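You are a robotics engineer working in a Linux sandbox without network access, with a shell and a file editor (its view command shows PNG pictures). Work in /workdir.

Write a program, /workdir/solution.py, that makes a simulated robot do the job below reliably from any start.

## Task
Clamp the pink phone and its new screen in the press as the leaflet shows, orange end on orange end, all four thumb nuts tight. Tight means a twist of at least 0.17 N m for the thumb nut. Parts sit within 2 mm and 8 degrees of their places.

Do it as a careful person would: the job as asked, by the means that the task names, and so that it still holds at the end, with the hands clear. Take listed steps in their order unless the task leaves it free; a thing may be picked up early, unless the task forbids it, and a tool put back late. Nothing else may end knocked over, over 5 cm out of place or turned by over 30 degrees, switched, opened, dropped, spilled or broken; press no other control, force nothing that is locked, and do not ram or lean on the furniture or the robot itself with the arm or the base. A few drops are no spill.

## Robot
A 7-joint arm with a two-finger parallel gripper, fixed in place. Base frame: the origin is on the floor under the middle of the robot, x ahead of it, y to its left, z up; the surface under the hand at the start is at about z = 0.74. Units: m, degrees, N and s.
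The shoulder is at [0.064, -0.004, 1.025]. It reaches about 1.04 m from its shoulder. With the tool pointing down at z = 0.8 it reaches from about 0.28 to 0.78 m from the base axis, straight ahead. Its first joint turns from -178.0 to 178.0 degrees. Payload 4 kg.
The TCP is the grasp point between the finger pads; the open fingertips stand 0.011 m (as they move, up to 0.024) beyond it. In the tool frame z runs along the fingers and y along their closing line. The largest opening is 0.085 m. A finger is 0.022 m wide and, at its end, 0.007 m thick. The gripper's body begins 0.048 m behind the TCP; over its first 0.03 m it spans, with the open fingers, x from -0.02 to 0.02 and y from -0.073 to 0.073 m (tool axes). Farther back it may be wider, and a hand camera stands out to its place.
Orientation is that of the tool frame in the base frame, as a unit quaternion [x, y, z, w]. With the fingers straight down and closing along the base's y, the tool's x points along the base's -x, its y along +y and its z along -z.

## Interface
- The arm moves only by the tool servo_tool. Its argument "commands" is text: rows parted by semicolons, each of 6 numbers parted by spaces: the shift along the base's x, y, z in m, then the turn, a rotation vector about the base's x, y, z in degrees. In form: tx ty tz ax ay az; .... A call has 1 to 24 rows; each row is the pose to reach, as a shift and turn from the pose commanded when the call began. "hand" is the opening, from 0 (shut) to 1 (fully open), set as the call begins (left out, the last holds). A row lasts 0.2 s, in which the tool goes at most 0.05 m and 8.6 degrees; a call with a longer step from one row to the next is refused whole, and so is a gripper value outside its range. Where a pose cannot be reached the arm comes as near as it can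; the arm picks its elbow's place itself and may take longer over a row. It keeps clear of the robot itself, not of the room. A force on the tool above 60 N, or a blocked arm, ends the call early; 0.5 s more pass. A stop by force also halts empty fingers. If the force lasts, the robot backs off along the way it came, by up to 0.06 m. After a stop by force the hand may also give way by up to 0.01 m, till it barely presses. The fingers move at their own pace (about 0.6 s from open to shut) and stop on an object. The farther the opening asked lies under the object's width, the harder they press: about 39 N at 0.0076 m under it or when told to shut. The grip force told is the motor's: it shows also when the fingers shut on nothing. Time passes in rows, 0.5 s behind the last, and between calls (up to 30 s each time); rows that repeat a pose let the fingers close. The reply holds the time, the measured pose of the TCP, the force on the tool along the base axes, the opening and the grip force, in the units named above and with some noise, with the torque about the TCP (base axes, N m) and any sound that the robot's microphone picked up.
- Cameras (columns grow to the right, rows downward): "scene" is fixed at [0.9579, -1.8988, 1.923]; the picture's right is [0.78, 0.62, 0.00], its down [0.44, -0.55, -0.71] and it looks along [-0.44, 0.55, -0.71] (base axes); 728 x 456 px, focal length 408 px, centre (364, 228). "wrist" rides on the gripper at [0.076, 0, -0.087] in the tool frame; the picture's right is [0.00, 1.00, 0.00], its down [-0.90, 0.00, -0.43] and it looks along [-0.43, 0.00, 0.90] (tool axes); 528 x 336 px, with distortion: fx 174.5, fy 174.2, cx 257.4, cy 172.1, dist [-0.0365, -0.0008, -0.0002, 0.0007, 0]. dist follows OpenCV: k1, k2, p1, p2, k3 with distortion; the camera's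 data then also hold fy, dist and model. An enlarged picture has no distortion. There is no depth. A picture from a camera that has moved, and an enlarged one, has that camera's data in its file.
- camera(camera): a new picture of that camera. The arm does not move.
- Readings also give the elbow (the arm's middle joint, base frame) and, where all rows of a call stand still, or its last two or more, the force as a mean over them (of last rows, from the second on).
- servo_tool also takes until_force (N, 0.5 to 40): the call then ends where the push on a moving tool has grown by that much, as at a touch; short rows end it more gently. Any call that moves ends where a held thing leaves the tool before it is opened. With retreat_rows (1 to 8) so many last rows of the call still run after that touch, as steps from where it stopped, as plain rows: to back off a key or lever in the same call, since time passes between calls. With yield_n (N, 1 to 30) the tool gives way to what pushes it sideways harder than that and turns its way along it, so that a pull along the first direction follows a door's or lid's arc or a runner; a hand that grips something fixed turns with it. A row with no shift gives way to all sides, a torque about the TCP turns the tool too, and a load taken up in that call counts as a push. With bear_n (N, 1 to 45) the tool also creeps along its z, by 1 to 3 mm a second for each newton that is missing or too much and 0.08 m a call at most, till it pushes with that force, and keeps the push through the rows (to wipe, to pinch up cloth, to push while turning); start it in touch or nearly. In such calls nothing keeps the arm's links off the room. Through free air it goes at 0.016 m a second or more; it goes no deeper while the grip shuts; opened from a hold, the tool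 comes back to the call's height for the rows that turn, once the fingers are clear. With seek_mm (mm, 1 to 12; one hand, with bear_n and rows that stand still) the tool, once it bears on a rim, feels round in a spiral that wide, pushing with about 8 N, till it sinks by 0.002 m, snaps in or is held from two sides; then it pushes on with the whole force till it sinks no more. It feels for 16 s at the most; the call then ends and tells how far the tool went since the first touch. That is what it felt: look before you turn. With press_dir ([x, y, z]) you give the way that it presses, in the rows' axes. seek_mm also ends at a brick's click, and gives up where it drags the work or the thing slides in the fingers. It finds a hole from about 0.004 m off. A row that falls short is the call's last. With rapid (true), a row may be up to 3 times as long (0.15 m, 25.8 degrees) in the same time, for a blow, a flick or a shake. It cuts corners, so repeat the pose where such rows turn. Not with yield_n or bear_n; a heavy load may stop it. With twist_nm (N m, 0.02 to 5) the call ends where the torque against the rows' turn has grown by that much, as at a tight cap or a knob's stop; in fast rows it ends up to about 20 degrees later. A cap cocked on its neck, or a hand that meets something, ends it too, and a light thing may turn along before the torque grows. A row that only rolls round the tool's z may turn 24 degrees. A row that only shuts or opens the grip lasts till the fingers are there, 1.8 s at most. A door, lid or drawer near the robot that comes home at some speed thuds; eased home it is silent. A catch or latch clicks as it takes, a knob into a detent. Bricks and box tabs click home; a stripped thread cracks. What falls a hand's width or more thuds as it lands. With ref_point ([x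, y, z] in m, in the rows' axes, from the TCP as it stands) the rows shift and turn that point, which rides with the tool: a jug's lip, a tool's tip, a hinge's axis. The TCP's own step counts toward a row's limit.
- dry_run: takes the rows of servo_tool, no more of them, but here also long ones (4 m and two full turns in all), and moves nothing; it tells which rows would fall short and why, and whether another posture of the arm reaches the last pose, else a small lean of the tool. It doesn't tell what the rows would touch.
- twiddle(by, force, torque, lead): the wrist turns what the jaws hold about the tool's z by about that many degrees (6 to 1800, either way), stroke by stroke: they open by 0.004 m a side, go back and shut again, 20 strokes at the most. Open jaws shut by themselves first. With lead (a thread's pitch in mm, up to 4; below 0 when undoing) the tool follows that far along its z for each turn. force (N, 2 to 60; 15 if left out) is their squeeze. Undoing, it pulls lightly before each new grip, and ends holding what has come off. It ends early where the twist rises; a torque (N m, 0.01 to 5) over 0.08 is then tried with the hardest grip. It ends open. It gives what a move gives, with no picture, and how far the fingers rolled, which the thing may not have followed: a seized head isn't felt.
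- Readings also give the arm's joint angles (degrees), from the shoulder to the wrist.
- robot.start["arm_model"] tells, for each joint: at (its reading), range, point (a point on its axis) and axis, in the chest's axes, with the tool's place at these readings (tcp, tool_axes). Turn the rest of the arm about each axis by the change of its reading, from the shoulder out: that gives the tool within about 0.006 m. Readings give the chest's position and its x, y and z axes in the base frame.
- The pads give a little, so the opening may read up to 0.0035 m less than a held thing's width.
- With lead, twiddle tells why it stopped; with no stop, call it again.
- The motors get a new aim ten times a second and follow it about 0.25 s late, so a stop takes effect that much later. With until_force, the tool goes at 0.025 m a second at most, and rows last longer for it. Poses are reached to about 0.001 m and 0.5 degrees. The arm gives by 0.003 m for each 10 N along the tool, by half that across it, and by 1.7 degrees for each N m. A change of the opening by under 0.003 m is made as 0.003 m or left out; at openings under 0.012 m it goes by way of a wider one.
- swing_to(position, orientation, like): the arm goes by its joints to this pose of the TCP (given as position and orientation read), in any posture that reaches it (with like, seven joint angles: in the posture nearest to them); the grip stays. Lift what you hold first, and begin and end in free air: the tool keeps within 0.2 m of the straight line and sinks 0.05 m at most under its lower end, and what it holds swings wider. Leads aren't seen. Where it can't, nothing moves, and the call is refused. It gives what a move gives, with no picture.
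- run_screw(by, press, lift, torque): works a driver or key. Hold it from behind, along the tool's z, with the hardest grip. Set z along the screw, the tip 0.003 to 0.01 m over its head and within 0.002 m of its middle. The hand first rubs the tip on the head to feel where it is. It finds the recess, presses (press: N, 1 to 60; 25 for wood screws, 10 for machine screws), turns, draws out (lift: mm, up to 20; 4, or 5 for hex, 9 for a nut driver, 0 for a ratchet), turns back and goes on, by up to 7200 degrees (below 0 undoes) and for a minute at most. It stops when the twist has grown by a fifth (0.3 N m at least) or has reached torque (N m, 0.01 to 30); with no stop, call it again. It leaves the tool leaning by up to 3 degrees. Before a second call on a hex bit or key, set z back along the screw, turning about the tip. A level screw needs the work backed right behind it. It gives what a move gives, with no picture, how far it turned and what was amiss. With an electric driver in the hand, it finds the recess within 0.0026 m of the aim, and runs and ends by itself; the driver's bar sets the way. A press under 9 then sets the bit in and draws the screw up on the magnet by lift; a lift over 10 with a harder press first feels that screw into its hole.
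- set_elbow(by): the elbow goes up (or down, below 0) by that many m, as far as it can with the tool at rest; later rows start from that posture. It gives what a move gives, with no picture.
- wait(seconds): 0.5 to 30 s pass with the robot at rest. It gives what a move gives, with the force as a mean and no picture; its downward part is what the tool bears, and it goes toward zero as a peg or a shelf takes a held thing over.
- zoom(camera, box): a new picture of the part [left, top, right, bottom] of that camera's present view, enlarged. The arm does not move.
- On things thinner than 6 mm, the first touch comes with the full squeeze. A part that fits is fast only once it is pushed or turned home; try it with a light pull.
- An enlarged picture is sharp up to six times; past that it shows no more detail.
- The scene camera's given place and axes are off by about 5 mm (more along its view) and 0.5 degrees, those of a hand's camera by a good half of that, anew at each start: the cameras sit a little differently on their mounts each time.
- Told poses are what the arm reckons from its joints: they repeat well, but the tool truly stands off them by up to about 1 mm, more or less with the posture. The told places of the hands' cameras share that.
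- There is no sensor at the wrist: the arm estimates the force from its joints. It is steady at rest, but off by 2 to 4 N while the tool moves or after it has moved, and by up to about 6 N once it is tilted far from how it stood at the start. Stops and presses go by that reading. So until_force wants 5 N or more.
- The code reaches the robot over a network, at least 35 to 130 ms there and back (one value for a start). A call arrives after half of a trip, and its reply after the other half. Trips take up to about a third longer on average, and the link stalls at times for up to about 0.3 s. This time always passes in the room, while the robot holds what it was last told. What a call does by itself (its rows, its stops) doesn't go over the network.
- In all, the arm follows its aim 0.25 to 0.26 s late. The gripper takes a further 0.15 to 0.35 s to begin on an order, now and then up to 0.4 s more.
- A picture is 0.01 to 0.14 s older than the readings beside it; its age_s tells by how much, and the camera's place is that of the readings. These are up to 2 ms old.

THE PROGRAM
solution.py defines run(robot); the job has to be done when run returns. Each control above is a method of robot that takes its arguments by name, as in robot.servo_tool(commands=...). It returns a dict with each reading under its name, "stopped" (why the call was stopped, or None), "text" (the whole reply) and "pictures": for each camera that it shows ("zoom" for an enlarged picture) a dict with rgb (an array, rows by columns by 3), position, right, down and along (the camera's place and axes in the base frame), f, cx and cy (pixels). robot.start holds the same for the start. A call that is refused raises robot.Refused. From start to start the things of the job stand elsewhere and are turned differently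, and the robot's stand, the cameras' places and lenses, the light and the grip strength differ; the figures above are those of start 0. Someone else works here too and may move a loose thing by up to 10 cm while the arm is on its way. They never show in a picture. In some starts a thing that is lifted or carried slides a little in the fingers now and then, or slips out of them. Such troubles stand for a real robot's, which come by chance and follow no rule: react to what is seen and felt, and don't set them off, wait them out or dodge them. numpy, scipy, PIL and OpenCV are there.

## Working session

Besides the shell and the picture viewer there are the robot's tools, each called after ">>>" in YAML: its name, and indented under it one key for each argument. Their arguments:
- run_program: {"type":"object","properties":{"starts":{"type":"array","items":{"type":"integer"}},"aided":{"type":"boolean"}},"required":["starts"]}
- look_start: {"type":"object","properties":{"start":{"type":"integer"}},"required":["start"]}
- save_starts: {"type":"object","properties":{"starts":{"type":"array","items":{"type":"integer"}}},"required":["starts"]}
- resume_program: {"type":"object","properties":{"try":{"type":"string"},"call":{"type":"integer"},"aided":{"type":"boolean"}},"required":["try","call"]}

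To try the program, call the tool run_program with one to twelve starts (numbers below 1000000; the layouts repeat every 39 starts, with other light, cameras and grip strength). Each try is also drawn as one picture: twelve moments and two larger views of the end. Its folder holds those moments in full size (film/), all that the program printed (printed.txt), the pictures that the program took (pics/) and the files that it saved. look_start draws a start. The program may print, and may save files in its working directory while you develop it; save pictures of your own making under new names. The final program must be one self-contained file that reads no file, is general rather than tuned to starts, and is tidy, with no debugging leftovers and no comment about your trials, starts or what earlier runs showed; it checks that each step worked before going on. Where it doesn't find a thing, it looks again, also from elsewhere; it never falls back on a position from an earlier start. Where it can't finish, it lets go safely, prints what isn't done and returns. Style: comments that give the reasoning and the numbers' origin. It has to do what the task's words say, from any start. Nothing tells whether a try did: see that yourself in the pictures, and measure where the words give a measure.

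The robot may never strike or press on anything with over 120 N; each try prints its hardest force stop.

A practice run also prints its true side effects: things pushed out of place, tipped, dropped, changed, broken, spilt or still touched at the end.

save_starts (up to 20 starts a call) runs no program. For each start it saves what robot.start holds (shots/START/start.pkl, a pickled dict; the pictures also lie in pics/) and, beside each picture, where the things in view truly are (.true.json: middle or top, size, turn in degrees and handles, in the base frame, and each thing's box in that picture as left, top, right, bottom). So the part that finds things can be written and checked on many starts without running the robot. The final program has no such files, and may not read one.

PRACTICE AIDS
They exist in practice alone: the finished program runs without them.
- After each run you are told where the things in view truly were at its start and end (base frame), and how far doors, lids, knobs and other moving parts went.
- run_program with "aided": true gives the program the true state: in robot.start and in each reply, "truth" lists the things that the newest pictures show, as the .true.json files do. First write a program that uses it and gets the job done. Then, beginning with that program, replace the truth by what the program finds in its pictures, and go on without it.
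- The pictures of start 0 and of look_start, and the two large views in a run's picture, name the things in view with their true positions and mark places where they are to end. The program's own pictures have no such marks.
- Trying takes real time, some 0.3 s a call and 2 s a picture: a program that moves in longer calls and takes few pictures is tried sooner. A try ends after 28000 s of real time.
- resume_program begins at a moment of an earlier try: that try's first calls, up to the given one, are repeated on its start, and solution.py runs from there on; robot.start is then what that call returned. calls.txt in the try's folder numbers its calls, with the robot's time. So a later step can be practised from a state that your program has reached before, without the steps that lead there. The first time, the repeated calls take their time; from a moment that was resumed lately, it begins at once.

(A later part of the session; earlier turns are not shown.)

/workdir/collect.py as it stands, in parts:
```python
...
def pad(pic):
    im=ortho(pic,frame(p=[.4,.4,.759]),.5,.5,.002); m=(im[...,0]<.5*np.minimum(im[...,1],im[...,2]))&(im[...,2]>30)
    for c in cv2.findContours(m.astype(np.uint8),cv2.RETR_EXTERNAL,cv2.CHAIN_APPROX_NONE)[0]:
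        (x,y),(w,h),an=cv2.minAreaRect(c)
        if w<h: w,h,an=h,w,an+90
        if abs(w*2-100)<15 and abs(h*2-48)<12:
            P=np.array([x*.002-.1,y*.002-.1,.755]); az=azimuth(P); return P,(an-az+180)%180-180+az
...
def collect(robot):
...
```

>>> run_program:
  starts: [8,2,6,9,10,14,16,18,26,28,33,36]
  aided: true

```text
start 8: the program ran to its end; ended at 112 s after 115 calls; force stops 0; side effects: none; picture: runs/011_start8/film.png
truly, at the start (base frame, m): corner block middle [0.605, 0.339, 0.753], turned 46.0 degrees; corner block middle [0.784, 0.486, 0.749], turned -70.0 degrees; corner block middle [0.422, 0.207, 0.749], turned 128.0 degrees; corner block middle [0.479, 0.287, 0.749], turned -103.0 degrees; open pink phone middle [0.253, 0.465, 0.755], turned -49.0 degrees; new glass screen middle [0.325, 0.527, 0.753], turned -49.0 degrees; pressure plate middle [0.397, 0.589, 0.757], turned -49.0 degrees; clamp bar middle [0.691, 0.27, 0.756], turned -45.0 degrees; clamp bar middle [0.73, 0.309, 0.756], turned -45.0 degrees; spring buffer middle [0.357, 0.389, 0.745], turned -126.0 degrees; spring buffer middle [0.501, 0.187, 0.75], turned 107.0 degrees; thumb nut middle [0.659, 0.395, 0.75], turned -127.0 degrees; thumb nut middle [0.594, 0.031, 0.747], turned -9.0 degrees; thumb nut middle [0.539, 0.07, 0.747], turned -10.0 degrees; small battery middle [0.707, 0.021, 0.756], turned -45.0 degrees
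truly, at the end (base frame, m): corner block middle [0.605, 0.339, 0.753], turned 46.0 degrees; corner block middle [0.479, 0.287, 0.749], turned -103.0 degrees; open pink phone middle [0.253, 0.465, 0.755], turned -49.0 degrees; new glass screen middle [0.325, 0.527, 0.753], turned -49.0 degrees; pressure plate middle [0.397, 0.589, 0.757], turned -49.0 degrees; clamp bar middle [0.691, 0.27, 0.756], turned -45.0 degrees; clamp bar middle [0.73, 0.309, 0.756], turned -45.0 degrees; spring buffer middle [0.357, 0.389, 0.745], turned -126.0 degrees; spring buffer middle [0.7, 0.159, 0.75], turned 113.0 degrees; thumb nut middle [0.659, 0.395, 0.75], turned -127.0 degrees; thumb nut middle [0.747, 0.196, 0.752], turned -77.0 degrees; screen parts board middle [0.325, 0.527, 0.746], turned -49.0 degrees; screen press base middle [0.505, 0.393, 0.772], turned -45.0 degrees; press leaflet middle [0.601, 0.646, 0.873], turned -45.0 degrees; board cleaner bottle middle [-0.115, 0.469, 1.034], turned 45.0 degrees

start 2: the program ran to its end; ended at 109 s after 117 calls; force stops 0; side effects: none; picture: runs/011_start2/film.png
truly, at the start (base frame, m): corner block middle [0.712, 0.204, 0.753], turned 83.0 degrees; corner block middle [0.445, 0.256, 0.752], turned 48.0 degrees; corner block middle [0.391, 0.277, 0.749], turned -117.0 degrees; corner block middle [0.532, 0.043, 0.752], turned 57.0 degrees; open pink phone middle [0.195, 0.475, 0.755], turned -43.0 degrees; new glass screen middle [0.26, 0.545, 0.753], turned -43.0 degrees; pressure plate middle [0.325, 0.614, 0.757], turned -43.0 degrees; clamp bar middle [0.621, 0.27, 0.756], turned -45.0 degrees; clamp bar middle [0.66, 0.309, 0.756], turned -45.0 degrees; spring buffer middle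 [0.371, 0.329, 0.745], turned -73.0 degrees; thumb nut middle [0.658, 0.163, 0.752], turned -120.0 degrees; thumb nut middle [0.43, 0.204, 0.752], turned -156.0 degrees; thumb nut middle [0.407, 0.134, 0.747], turned -92.0 degrees; screen press base middle [0.435, 0.393, 0.772], turned -45.0 degrees; screen parts board middle [0.26, 0.545, 0.746], turned -43.0 degrees
truly, at the end (base frame, m): corner block middle [0.445, 0.256, 0.752], turned 48.0 degrees; corner block middle [0.391, 0.277, 0.749], turned -117.0 degrees; corner block middle [0.532, 0.043, 0.752], turned 57.0 degrees; open pink phone middle [0.195, 0.475, 0.755], turned -43.0 degrees; new glass screen middle [0.26, 0.545, 0.753], turned -43.0 degrees; pressure plate middle [0.325, 0.614, 0.757], turned -43.0 degrees; clamp bar middle [0.621, 0.27, 0.756], turned -45.0 degrees; clamp bar middle [0.66, 0.309, 0.756], turned -45.0 degrees; spring buffer middle [0.371, 0.329, 0.745], turned -73.0 degrees; spring buffer middle [0.51, 0.135, 0.75], turned 177.0 degrees; spring buffer middle [0.554, 0.251, 0.75], turned -40.0 degrees; spring buffer middle [0.545, 0.342, 0.75], turned -105.0 degrees; thumb nut middle [0.43, 0.204, 0.752], turned -156.0 degrees; thumb nut middle [0.407, 0.134, 0.747], turned -92.0 degrees; screen parts board middle [0.26, 0.545, 0.746], turned -43.0 degrees; screen press base middle [0.435, 0.393, 0.772], turned -45.0 degrees

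start 6: the program ran to its end; ended at 107 s after 115 calls; force stops 0; side effects: none; picture: runs/011_start6/film.png
truly, at the start (base frame, m): corner block middle [0.533, 0.466, 0.749], turned -74.0 degrees; corner block middle [0.756, 0.36, 0.749], turned 97.0 degrees; corner block middle [0.33, 0.248, 0.749], turned -112.0 degrees; corner block middle [0.674, 0.204, 0.754], turned -128.0 degrees; open pink phone middle [0.172, 0.451, 0.755], turned -44.0 degrees; new glass screen middle [0.238, 0.52, 0.753], turned -44.0 degrees; clamp bar middle [0.621, 0.27, 0.756], turned -45.0 degrees; clamp bar middle [0.66, 0.309, 0.756], turned -45.0 degrees; spring buffer middle [0.483, 0.147, 0.75], turned 8.0 degrees; spring buffer middle [0.701, 0.234, 0.75], turned 82.0 degrees; spring buffer middle [0.562, 0.333, 0.75], turned 104.0 degrees; thumb nut middle [0.349, 0.31, 0.747], turned 70.0 degrees; thumb nut middle [0.522, 0.051, 0.747], turned 159.0 degrees; thumb nut middle [0.295, 0.282, 0.747], turned 119.0 degrees; small battery middle [0.636, 0.021, 0.756], turned -45.0 degrees; rumble motor middle [0.686, -0.028, 0.749], turned -45.0 degrees
truly, at the end (base frame, m): corner block middle [0.756, 0.36, 0.749], turned 97.0 degrees; corner block middle [0.33, 0.248, 0.749], turned -112.0 degrees; corner block middle [0.674, 0.204, 0.754], turned -128.0 degrees; open pink phone middle [0.172, 0.451, 0.755], turned -44.0 degrees; new glass screen middle [0.238, 0.52, 0.753], turned -44.0 degrees; pressure plate middle [0.304, 0.588, 0.757], turned -44.0 degrees; clamp bar middle [0.621, 0.27, 0.756], turned -45.0 degrees; clamp bar middle [0.66, 0.309, 0.756], turned -45.0 degrees; spring buffer middle [0.483, 0.147, 0.75], turned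 8.0 degrees; spring buffer middle [0.295, 0.381, 0.745], turned 113.0 degrees; thumb nut middle [0.349, 0.31, 0.747], turned 70.0 degrees; thumb nut middle [0.295, 0.282, 0.747], turned 119.0 degrees; screen parts board middle [0.238, 0.52, 0.746], turned -44.0 degrees; screen press base middle [0.435, 0.393, 0.772], turned -45.0 degrees; board cleaner bottle middle [-0.186, 0.469, 1.034], turned 45.0 degrees; press leaflet middle [0.614, 0.572, 0.873], turned -45.0 degrees

start 9: the program ran to its end; ended at 106 s after 115 calls; force stops 0; side effects: none; picture: runs/011_start9/film.png
truly, at the start (base frame, m): corner block middle [0.295, 0.337, 0.749], turned 122.0 degrees; corner block middle [0.69, 0.249, 0.752], turned 106.0 degrees; corner block middle [0.398, 0.347, 0.749], turned 77.0 degrees; corner block middle [0.576, 0.247, 0.754], turned 179.0 degrees; open pink phone middle [0.197, 0.53, 0.755], turned -49.0 degrees; new glass screen middle [0.269, 0.592, 0.753], turned -49.0 degrees; pressure plate middle [0.341, 0.655, 0.757], turned -49.0 degrees; clamp bar middle [0.621, 0.341, 0.756], turned -45.0 degrees; clamp bar middle [0.66, 0.38, 0.756], turned -45.0 degrees; spring buffer middle [0.477, 0.244, 0.75], turned 122.0 degrees; spring buffer middle [0.298, 0.438, 0.745], turned 120.0 degrees; thumb nut middle [0.527, 0.289, 0.752], turned 96.0 degrees; thumb nut middle [0.529, 0.086, 0.747], turned 176.0 degrees; thumb nut middle [0.582, 0.46, 0.75], turned 61.0 degrees; thumb nut middle [0.407, 0.286, 0.749], turned -101.0 degrees; screen press base middle [0.435, 0.463, 0.772], turned -45.0 degrees
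truly, at the end (base frame, m): corner block middle [0.69, 0.249, 0.752], turned 106.0 degrees; corner block middle [0.398, 0.347, 0.749], turned 77.0 degrees; corner block middle [0.576, 0.247, 0.754], turned 179.0 degrees; open pink phone middle [0.197, 0.53, 0.755], turned -49.0 degrees; new glass screen middle [0.269, 0.592, 0.753], turned -49.0 degrees; pressure plate middle [0.341, 0.655, 0.757], turned -49.0 degrees; clamp bar middle [0.621, 0.341, 0.756], turned -45.0 degrees; clamp bar middle [0.66, 0.38, 0.756], turned -45.0 degrees; spring buffer middle [0.631, 0.189, 0.745], turned -173.0 degrees; spring buffer middle [0.298, 0.438, 0.745], turned 120.0 degrees; thumb nut middle [0.527, 0.289, 0.752], turned 96.0 degrees; thumb nut middle [0.582, 0.46, 0.75], turned 61.0 degrees; screen parts board middle [0.269, 0.592, 0.746], turned -49.0 degrees; screen press base middle [0.435, 0.463, 0.772], turned -45.0 degrees; board cleaner bottle middle [-0.186, 0.539, 1.034], turned 45.0 degrees; press leaflet middle [0.609, 0.653, 0.873], turned -44.0 degrees

start 10: the program ran to its end; ended at 103 s after 114 calls; force stops 0; side effects: none; picture: runs/011_start10/film.png
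truly, at the start (base frame, m): corner block middle [0.287, 0.405, 0.749], turned -176.0 degrees; corner block middle [0.305, 0.107, 0.752], turned -38.0 degrees; corner block middle [0.33, 0.194, 0.749], turned 13.0 degrees; corner block middle [0.718, 0.016, 0.749], turned 116.0 degrees; open pink phone middle [0.379, 0.477, 0.755], turned -83.0 degrees; new glass screen middle [0.473, 0.488, 0.753], turned -83.0 degrees; pressure plate middle [0.567, 0.499, 0.757], turned -83.0 degrees; clamp bar middle [0.53, 0.052, 0.756], turned -90.0 degrees; clamp bar middle [0.585, 0.052, 0.756], turned -90.0 degrees; spring buffer middle [0.322, 0.316, 0.745], turned 3.0 degrees; spring buffer middle [0.278, -0.094, 0.745], turned -75.0 degrees; thumb nut middle [0.376, 0.322, 0.747], turned 42.0 degrees; thumb nut middle [0.379, 0.119, 0.752], turned 20.0 degrees; thumb nut middle [0.503, -0.041, 0.752], turned -117.0 degrees; thumb nut middle [0.386, 0.198, 0.747], turned -34.0 degrees; screen parts board middle [0.473, 0.488, 0.746], turned -83.0 degrees
truly, at the end (base frame, m): corner block middle [0.287, 0.405, 0.749], turned -176.0 degrees; corner block middle [0.305, 0.107, 0.752], turned -38.0 degrees; corner block middle [0.33, 0.194, 0.749], turned 13.0 degrees; corner block middle [0.718, 0.016, 0.749], turned 116.0 degrees; open pink phone middle [0.379, 0.477, 0.755], turned -83.0 degrees; new glass screen middle [0.473, 0.488, 0.753], turned -83.0 degrees; pressure plate middle [0.567, 0.499, 0.757], turned -83.0 degrees; clamp bar middle [0.53, 0.052, 0.756], turned -90.0 degrees; clamp bar middle [0.585, 0.052, 0.756], turned -90.0 degrees; spring buffer middle [0.322, 0.316, 0.745], turned 3.0 degrees; spring buffer middle [0.278, -0.094, 0.745],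 turned -75.0 degrees; thumb nut middle [0.376, 0.322, 0.747], turned 42.0 degrees; thumb nut middle [0.379, 0.119, 0.752], turned 20.0 degrees; thumb nut middle [0.386, 0.198, 0.747], turned -34.0 degrees; screen parts board middle [0.473, 0.488, 0.746], turned -83.0 degrees; screen press base middle [0.485, 0.27, 0.772], turned -90.0 degrees

start 14: the program ran to its end; ended at 96 s after 110 calls; force stops 0; side effects: none; picture: runs/011_start14/film.png
truly, at the start (base frame, m): corner block middle [0.549, 0.066, 0.754], turned 160.0 degrees; corner block middle [0.286, 0.319, 0.749], turned -110.0 degrees; corner block middle [0.516, 0.026, 0.749], turned -73.0 degrees; corner block middle [0.515, 0.11, 0.754], turned -13.0 degrees; open pink phone middle [0.208, 0.427, 0.755], turned -46.0 degrees; new glass screen middle [0.277, 0.492, 0.753], turned -46.0 degrees; pressure plate middle [0.346, 0.558, 0.757], turned -46.0 degrees; clamp bar middle [0.656, 0.235, 0.756], turned -45.0 degrees; clamp bar middle [0.695, 0.274, 0.756], turned -45.0 degrees; spring buffer middle [0.311, 0.257, 0.745], turned 44.0 degrees; spring buffer middle [0.789, 0.305, 0.745], turned 12.0 degrees; spring buffer middle [0.568, 0.159, 0.75], turned 65.0 degrees; spring buffer middle [0.584, 0.098, 0.75], turned -9.0 degrees; thumb nut middle [0.617, 0.152, 0.752], turned 104.0 degrees; thumb nut middle [0.348, 0.324, 0.747], turned 164.0 degrees; thumb nut middle [0.513, 0.201, 0.752], turned -101.0 degrees
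truly, at the end (base frame, m): corner block middle [0.549, 0.066, 0.754], turned 160.0 degrees; corner block middle [0.286, 0.319, 0.749], turned -110.0 degrees; corner block middle [0.516, 0.026, 0.749], turned -73.0 degrees; corner block middle [0.515, 0.11, 0.754], turned -13.0 degrees; open pink phone middle [0.208, 0.427, 0.755], turned -46.0 degrees; new glass screen middle [0.277, 0.492, 0.753], turned -46.0 degrees; pressure plate middle [0.346, 0.558, 0.757], turned -46.0 degrees; clamp bar middle [0.656, 0.235, 0.756], turned -45.0 degrees; clamp bar middle [0.695, 0.274, 0.756], turned -45.0 degrees; spring buffer middle [0.311, 0.257, 0.745], turned 44.0 degrees; spring buffer middle [0.568, 0.159, 0.75], turned 65.0 degrees; spring buffer middle [0.584, 0.098, 0.75], turned -9.0 degrees; thumb nut middle [0.348, 0.324, 0.747], turned 164.0 degrees; thumb nut middle [0.513, 0.201, 0.752], turned -101.0 degrees; screen parts board middle [0.277, 0.492, 0.746], turned -46.0 degrees; screen press base middle [0.47, 0.357, 0.772], turned -45.0 degrees

start 16: the program ran to its end; ended at 100 s after 114 calls; force stops 0; side effects: none; picture: runs/011_start16/film.png
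truly, at the start (base frame, m): corner block middle [0.59, 0.231, 0.754], turned -86.0 degrees; corner block middle [0.614, 0.317, 0.754], turned -91.0 degrees; corner block middle [0.318, 0.292, 0.749], turned 41.0 degrees; corner block middle [0.736, 0.171, 0.754], turned 36.0 degrees; open pink phone middle [0.235, 0.425, 0.755], turned -42.0 degrees; new glass screen middle [0.298, 0.496, 0.753], turned -42.0 degrees; pressure plate middle [0.361, 0.567, 0.757], turned -42.0 degrees; clamp bar middle [0.656, 0.235, 0.756], turned -45.0 degrees; clamp bar middle [0.695, 0.274, 0.756], turned -45.0 degrees; spring buffer middle [0.548, -0.012, 0.745], turned 154.0 degrees; spring buffer middle [0.369, 0.239, 0.745], turned 125.0 degrees; spring buffer middle [0.554, 0.256, 0.75], turned -168.0 degrees; thumb nut middle [0.624, 0.163, 0.752], turned -156.0 degrees; thumb nut middle [0.815, 0.313, 0.747], turned -141.0 degrees; thumb nut middle [0.501, 0.045, 0.747], turned -83.0 degrees; thumb nut middle [0.508, 0.476, 0.747], turned 10.0 degrees
truly, at the end (base frame, m): corner block middle [0.59, 0.231, 0.754], turned -86.0 degrees; corner block middle [0.318, 0.292, 0.749], turned 41.0 degrees; corner block middle [0.736, 0.171, 0.754], turned 36.0 degrees; open pink phone middle [0.235, 0.425, 0.755], turned -42.0 degrees; new glass screen middle [0.298, 0.496, 0.753], turned -42.0 degrees; pressure plate middle [0.361, 0.567, 0.757], turned -42.0 degrees; clamp bar middle [0.656, 0.235, 0.756], turned -45.0 degrees; clamp bar middle [0.695, 0.274, 0.756], turned -45.0 degrees; spring buffer middle [0.369, 0.239, 0.745], turned 125.0 degrees; spring buffer middle [0.679, 0.09, 0.745], turned 39.0 degrees; thumb nut middle [0.624, 0.163, 0.752], turned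 -156.0 degrees; thumb nut middle [0.815, 0.313, 0.747], turned -141.0 degrees; thumb nut middle [0.508, 0.476, 0.747], turned 10.0 degrees; screen parts board middle [0.298, 0.496, 0.746], turned -42.0 degrees; screen press base middle [0.47, 0.357, 0.772], turned -45.0 degrees; board cleaner bottle middle [-0.151, 0.433, 1.034], turned 45.0 degrees

start 18: the program ran to its end; ended at 109 s after 117 calls; force stops 0; side effects: none; picture: runs/011_start18/film.png
truly, at the start (base frame, m): corner block middle [0.357, 0.303, 0.749], turned -153.0 degrees; corner block middle [0.464, 0.242, 0.749], turned 34.0 degrees; corner block middle [0.745, 0.195, 0.754], turned -44.0 degrees; corner block middle [0.381, 0.263, 0.749], turned -68.0 degrees; open pink phone middle [0.246, 0.438, 0.755], turned -47.0 degrees; new glass screen middle [0.315, 0.503, 0.753], turned -47.0 degrees; pressure plate middle [0.384, 0.569, 0.757], turned -47.0 degrees; clamp bar middle [0.691, 0.27, 0.756], turned -45.0 degrees; clamp bar middle [0.73, 0.309, 0.756], turned -45.0 degrees; spring buffer middle [0.493, 0.121, 0.745], turned -97.0 degrees; thumb nut middle [0.818, 0.275, 0.749], turned -23.0 degrees; thumb nut middle [0.613, 0.456, 0.747], turned 101.0 degrees; thumb nut middle [0.418, 0.333, 0.747], turned -161.0 degrees; screen parts board middle [0.315, 0.503, 0.746], turned -47.0 degrees; screen press base middle [0.505, 0.393, 0.772], turned -45.0 degrees; board cleaner bottle middle [-0.115, 0.469, 1.034], turned 45.0 degrees
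truly, at the end (base frame, m): corner block middle [0.357, 0.303, 0.749], turned -153.0 degrees; corner block middle [0.464, 0.242, 0.749], turned 34.0 degrees; corner block middle [0.745, 0.195, 0.754], turned -44.0 degrees; corner block middle [0.381, 0.263, 0.749], turned -68.0 degrees; open pink phone middle [0.246, 0.438, 0.755], turned -47.0 degrees; new glass screen middle [0.315, 0.503, 0.753], turned -47.0 degrees; pressure plate middle [0.384, 0.569, 0.757], turned -47.0 degrees; clamp bar middle [0.691, 0.27, 0.756], turned -45.0 degrees; clamp bar middle [0.73, 0.309, 0.756], turned -45.0 degrees; spring buffer middle [0.583, 0.111, 0.75], turned 88.0 degrees; spring buffer middle [0.655, 0.125, 0.75], turned -128.0 degrees; spring buffer middle [0.634, 0.36, 0.75], turned 45.0 degrees; spring buffer middle [0.493, 0.121, 0.745], turned -97.0 degrees; thumb nut middle [0.418, 0.333, 0.747], turned -161.0 degrees; thumb nut middle [0.681, 0.096, 0.747], turned 126.0 degrees; screen parts board middle [0.315, 0.503, 0.746], turned -47.0 degrees

start 26: the program ran to its end; ended at 105 s after 109 calls; force stops 0; side effects: none; picture: runs/011_start26/film.png
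truly, at the start (base frame, m): corner block middle [0.613, 0.224, 0.754], turned 77.0 degrees; corner block middle [0.425, 0.222, 0.749], turned -64.0 degrees; corner block middle [0.673, 0.091, 0.752], turned 42.0 degrees; corner block middle [0.461, 0.18, 0.752], turned 25.0 degrees; open pink phone middle [0.259, 0.458, 0.755], turned -46.0 degrees; new glass screen middle [0.327, 0.525, 0.753], turned -46.0 degrees; pressure plate middle [0.395, 0.591, 0.757], turned -46.0 degrees; clamp bar middle [0.692, 0.27, 0.756], turned -45.0 degrees; clamp bar middle [0.73, 0.309, 0.756], turned -45.0 degrees; spring buffer middle [0.359, 0.306, 0.745], turned -21.0 degrees; spring buffer middle [0.457, 0.256, 0.745], turned 4.0 degrees; spring buffer middle [0.713, 0.124, 0.745], turned 44.0 degrees; spring buffer middle [0.541, 0.176, 0.75], turned -35.0 degrees; thumb nut middle [0.798, 0.245, 0.752], turned 98.0 degrees; thumb nut middle [0.842, 0.314, 0.747], turned -98.0 degrees; thumb nut middle [0.617, 0.168, 0.752], turned -37.0 degrees
truly, at the end (base frame, m): corner block middle [0.613, 0.224, 0.754], turned 77.0 degrees; corner block middle [0.425, 0.222, 0.749], turned -64.0 degrees; corner block middle [0.461, 0.18, 0.752], turned 25.0 degrees; open pink phone middle [0.259, 0.458, 0.755], turned -46.0 degrees; new glass screen middle [0.327, 0.525, 0.753], turned -46.0 degrees; pressure plate middle [0.395, 0.591, 0.757], turned -46.0 degrees; clamp bar middle [0.692, 0.27, 0.756], turned -45.0 degrees; clamp bar middle [0.73, 0.309, 0.756], turned -45.0 degrees; spring buffer middle [0.359, 0.306, 0.745], turned -21.0 degrees; spring buffer middle [0.457, 0.256, 0.745], turned 4.0 degrees; spring buffer middle [0.541, 0.176, 0.75], turned -35.0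 degrees; screen parts board middle [0.327, 0.525, 0.746], turned -46.0 degrees; screen press base middle [0.506, 0.392, 0.772], turned -45.0 degrees; board cleaner bottle middle [-0.115, 0.469, 1.034], turned 45.0 degrees; press leaflet middle [0.686, 0.571, 0.873], turned -44.0 degrees

start 28: the program ran to its end; ended at 99 s after 110 calls; force stops 0; side effects: none; picture: runs/011_start28/film.png
truly, at the start (base frame, m): corner block middle [0.406, 0.17, 0.749], turned 30.0 degrees; corner block middle [0.322, 0.311, 0.749], turned 63.0 degrees; corner block middle [0.57, 0.12, 0.754], turned 168.0 degrees; corner block middle [0.763, 0.211, 0.754], turned -119.0 degrees; open pink phone middle [0.236, 0.419, 0.755], turned -50.0 degrees; new glass screen middle [0.309, 0.479, 0.753], turned -50.0 degrees; pressure plate middle [0.382, 0.54, 0.757], turned -50.0 degrees; clamp bar middle [0.656, 0.235, 0.756], turned -45.0 degrees; clamp bar middle [0.695, 0.274, 0.756], turned -45.0 degrees; spring buffer middle [0.516, 0.137, 0.75], turned 168.0 degrees; spring buffer middle [0.406, 0.271, 0.745], turned -10.0 degrees; spring buffer middle [0.56, 0.292, 0.748], turned 28.0 degrees; spring buffer middle [0.605, 0.015, 0.745], turned -48.0 degrees; thumb nut middle [0.443, 0.213, 0.747], turned 53.0 degrees; thumb nut middle [0.806, 0.269, 0.747], turned -169.0 degrees; thumb nut middle [0.573, 0.424, 0.747], turned -100.0 degrees
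truly, at the end (base frame, m): corner block middle [0.406, 0.17, 0.749], turned 30.0 degrees; corner block middle [0.322, 0.311, 0.749], turned 63.0 degrees; corner block middle [0.57, 0.12, 0.754], turned 168.0 degrees; corner block middle [0.763, 0.211, 0.754], turned -119.0 degrees; open pink phone middle [0.236, 0.419, 0.755], turned -50.0 degrees; new glass screen middle [0.309, 0.479, 0.753], turned -50.0 degrees; pressure plate middle [0.382, 0.54, 0.757], turned -50.0 degrees; clamp bar middle [0.656, 0.235, 0.756], turned -45.0 degrees; clamp bar middle [0.695, 0.274, 0.756], turned -45.0 degrees; spring buffer middle [0.56, 0.292, 0.748], turned 28.0 degrees; thumb nut middle [0.806, 0.269, 0.747], turned -169.0 degrees; thumb nut middle [0.573, 0.424, 0.747], turned -100.0 degrees; screen parts board middle [0.309, 0.479, 0.746], turned -50.0 degrees; screen press base middle [0.47, 0.357, 0.772], turned -45.0 degrees; board cleaner bottle middle [-0.151, 0.433, 1.034], turned 45.0 degrees; press leaflet middle [0.674, 0.518, 0.873], turned -46.0 degrees

start 33: the program ran to its end; ended at 110 s after 111 calls; force stops 0; side effects: none; picture: runs/011_start33/film.png
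truly, at the start (base frame, m): corner block middle [0.3, 0.401, 0.754], turned 50.0 degrees; corner block middle [0.055, 0.485, 0.749], turned 86.0 degrees; corner block middle [0.088, 0.533, 0.749], turned -62.0 degrees; corner block middle [0.371, 0.441, 0.754], turned 65.0 degrees; open pink phone middle [-0.026, 0.677, 0.755], turned -54.0 degrees; new glass screen middle [0.051, 0.733, 0.753], turned -54.0 degrees; pressure plate middle [0.128, 0.789, 0.757], turned -54.0 degrees; clamp bar middle [0.409, 0.482, 0.756], turned -45.0 degrees; clamp bar middle [0.447, 0.521, 0.756], turned -45.0 degrees; thumb nut middle [0.156, 0.52, 0.747], turned -153.0 degrees; thumb nut middle [0.391, 0.597, 0.752], turned -122.0 degrees; thumb nut middle [0.139, 0.458, 0.747], turned -137.0 degrees; board cleaner bottle middle [-0.398, 0.681, 1.034], turned 45.0 degrees; screen parts board middle [0.051, 0.733, 0.746], turned -54.0 degrees; screen press base middle [0.222, 0.605, 0.772], turned -45.0 degrees
truly, at the end (base frame, m): corner block middle [0.3, 0.401, 0.754], turned 50.0 degrees; corner block middle [0.055, 0.485, 0.749], turned 86.0 degrees; corner block middle [0.088, 0.533, 0.749], turned -62.0 degrees; corner block middle [0.371, 0.441, 0.754], turned 65.0 degrees; open pink phone middle [-0.026, 0.677, 0.755], turned -54.0 degrees; new glass screen middle [0.051, 0.733, 0.753], turned -54.0 degrees; pressure plate middle [0.128, 0.789, 0.757], turned -54.0 degrees; clamp bar middle [0.409, 0.482, 0.756], turned -45.0 degrees; clamp bar middle [0.447, 0.521, 0.756], turned -45.0 degrees; spring buffer middle [0.263, 0.3, 0.745], turned 177.0 degrees; spring buffer middle [0.218, 0.341, 0.745], turned -51.0 degrees; thumb nut middle [0.156, 0.52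, 0.747], turned -153.0 degrees; thumb nut middle [0.139, 0.458, 0.747], turned -137.0 degrees; screen parts board middle [0.051, 0.733, 0.746], turned -54.0 degrees; screen press base middle [0.222, 0.605, 0.772], turned -45.0 degrees; board cleaner bottle middle [-0.398, 0.681, 1.034], turned 45.0 degrees

start 36: the program ran to its end; ended at 106 s after 114 calls; force stops 0; side effects: none; picture: runs/011_start36/film.png
truly, at the start (base frame, m): corner block middle [0.78, 0.3, 0.749], turned 172.0 degrees; corner block middle [0.6, 0.299, 0.754], turned -151.0 degrees; corner block middle [0.736, 0.216, 0.752], turned 141.0 degrees; corner block middle [0.505, -0.005, 0.752], turned -163.0 degrees; open pink phone middle [0.208, 0.389, 0.755], turned -45.0 degrees; new glass screen middle [0.275, 0.456, 0.753], turned -45.0 degrees; pressure plate middle [0.342, 0.524, 0.757], turned -45.0 degrees; clamp bar middle [0.621, 0.2, 0.756], turned -45.0 degrees; clamp bar middle [0.66, 0.239, 0.756], turned -45.0 degrees; spring buffer middle [0.275, 0.267, 0.745], turned -64.0 degrees; spring buffer middle [0.485, 0.416, 0.745], turned 108.0 degrees; spring buffer middle [0.571, -0.014, 0.745], turned 78.0 degrees; thumb nut middle [0.449, 0.022, 0.747], turned -24.0 degrees; thumb nut middle [0.523, -0.053, 0.747], turned 25.0 degrees; thumb nut middle [0.541, 0.202, 0.752], turned 170.0 degrees; thumb nut middle [0.563, 0.108, 0.752], turned -137.0 degrees
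truly, at the end (base frame, m): open pink phone middle [0.208, 0.389, 0.755], turned -45.0 degrees; new glass screen middle [0.275, 0.456, 0.753], turned -45.0 degrees; pressure plate middle [0.342, 0.524, 0.757], turned -45.0 degrees; clamp bar middle [0.621, 0.2, 0.756], turned -45.0 degrees; clamp bar middle [0.66, 0.239, 0.756], turned -45.0 degrees; spring buffer middle [0.275, 0.267, 0.745], turned -64.0 degrees; screen parts board middle [0.275, 0.456, 0.746], turned -45.0 degrees; screen press base middle [0.435, 0.322, 0.772], turned -45.0 degrees; press leaflet middle [0.596, 0.518, 0.873], turned -43.0 degrees; board cleaner bottle middle [-0.186, 0.398, 1.034], turned 45.0 degrees; clamp parts board middle [0.575, 0.154, 0.746], turned -45.0 degrees
```

```bash
cd /workdir
cat > tools/sv.py <<'E'
import cv2,numpy as np,pickle,sys,glob
ims=[]
for s in sys.argv[1:]:
    L=pickle.load(open(f'runs/{s}/log.pkl','rb'))
    ims+=[cv2.resize(L[i]['pic']['rgb'][:,:,::-1],(528,336)) for i in [7,8]]
    th=L[-1]['things']; pr=[t for t in th if t['name']=='screen press base'][0]; a=np.radians(pr['yaw']); F=np.array([[np.cos(a),-np.sin(a)],[np.sin(a),np.cos(a)]])
    print(s,[(t['name'][:5],((np.array(t['centre'][:2])-pr['centre'][:2])@F).round(3).tolist(),t['yaw']-pr['yaw']) for t in th if 'leaflet' in t['name'] or ((np.array(t['centre'][:2])-pr['centre'][:2])@F)[1]>.125 and t['size'][0]<.03],[l['o'][2] for l in L if l['tag']=='touch'])
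ims=ims[:12]
cv2.imwrite('out/a.png',np.vstack([np.hstack(ims[i:i+3]) for i in range(0,12,3)]))
E
python3 tools/sv.py 011_start{8,6,26,28,36,33,2,9,10,14,16,18}
```

```text
011_start8 [('corne', [0.132, 0.263], -25.0), ('press', [-0.111, 0.247], 0.0)] [0.783]
011_start6 [('corne', [0.25, 0.204], 142.0), ('press', [0.0, 0.253], 0.0)] [0.783]Traceback (most recent call last):
  File "/workdir/tools/sv.py", line 6, in <module>
    th=L[-1]['things']; pr=[t for t in th if t['name']=='screen press base'][0]; a=np.radians(pr['yaw']); F=np.array([[np.cos(a),-np.sin(a)],[np.sin(a),np.cos(a)]])
                           ~~~~~~~~~~~~~~~~~~~~~~~~~~~~~~~~~~~~~~~~~~~~~~~~~^^^
IndexError: list index out of range
```

View /workdir/out/a.png

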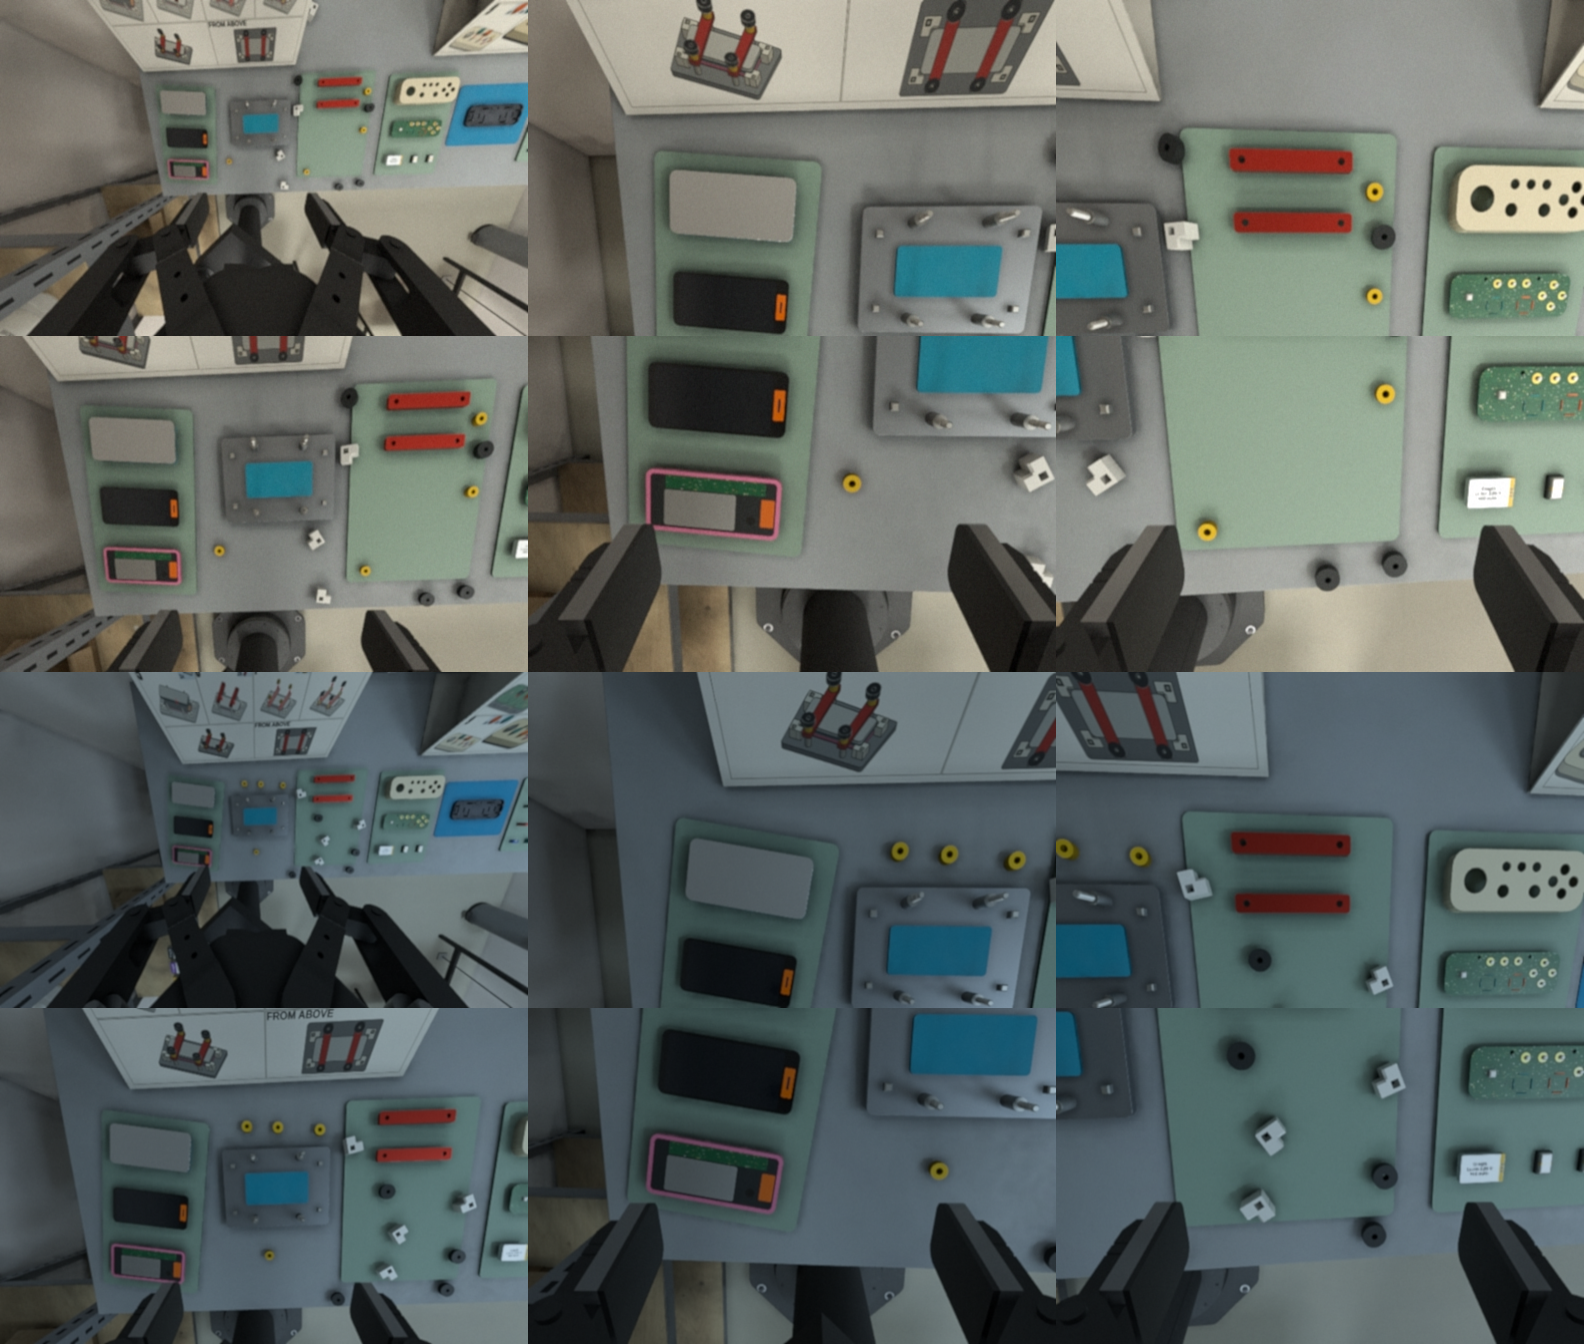

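```bash
cd /workdir; cat > tools/sv.py <<'E'
import cv2,numpy as np,pickle,sys,glob
sys.path.insert(0,'.')
from collect import pad
ims=[]
for s in sys.argv[1:]:
    L=pickle.load(open(f'runs/{s}/log.pkl','rb'))
    ims+=[cv2.resize(L[i]['pic']['rgb'][:,:,::-1],(528,336)) for i in [7,8]]
    th=L[-1]['things']; P,yaw=pad(L[0]['pic']); a=np.radians(yaw); F=np.array([[np.cos(a),-np.sin(a)],[np.sin(a),np.cos(a)]])
    print(s,[(t['name'][:5],((np.array(t['centre'][:2])-P[:2])@F).round(3).tolist(),round(t['yaw']-yaw)) for t in th if 'leaflet' in t['name'] or ((np.array(t['centre'][:2])-P[:2])@F)[1]>.125 and t['size'][0]<.03],[l['o'][2] for l in L if l['tag']=='touch'])
ims=ims[:9]
cv2.imwrite('out/a.png',np.vstack([np.hstack(ims[i:i+3]) for i in range(0,9,3)]))
E
python3 tools/sv.py 011_start{8,26,28,36,33,6,2,9,10,14,16,18}
```

```text
011_start8 [('corne', [0.126, 0.259], -25), ('press', [-0.117, 0.243], 0)] [0.783]
011_start26 [('thumb', [0.293, 0.181], -53)] [0.7831]
011_start28 [('thumb', [0.3, 0.173], -124)] [0.783]
011_start36 [('corne', [0.253, 0.229], 217), ('corne', [0.281, 0.139], 186)] [0.7832]
011_start33 [('sprin', [0.232, 0.161], 190), ('thumb', [0.271, 0.204], -9), ('press', [-0.003, 0.252], 0)] [0.7828]
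011_start6 [('corne', [0.254, 0.204], 142), ('press', [0.004, 0.253], 0)] [0.783]
011_start2 [('press', [0.018, 0.252], 2)] [0.7829]
011_start9 [('sprin', [0.313, 0.157], -26), ('press', [-0.013, 0.257], 1)] [0.7825]
011_start10 [('corne', [0.255, 0.23], 206), ('sprin', [0.182, 0.131], -2), ('press', [0.001, 0.251], 0)] [0.7827]
011_start14 [('sprin', [0.261, 0.187], 57)] [0.7826]
011_start16 [('thumb', [0.275, 0.209], -96)] [0.7832]
011_start18 [('thumb', [0.304, 0.135], 22), ('press', [-0.024, 0.258], 1)] [0.7827]
```

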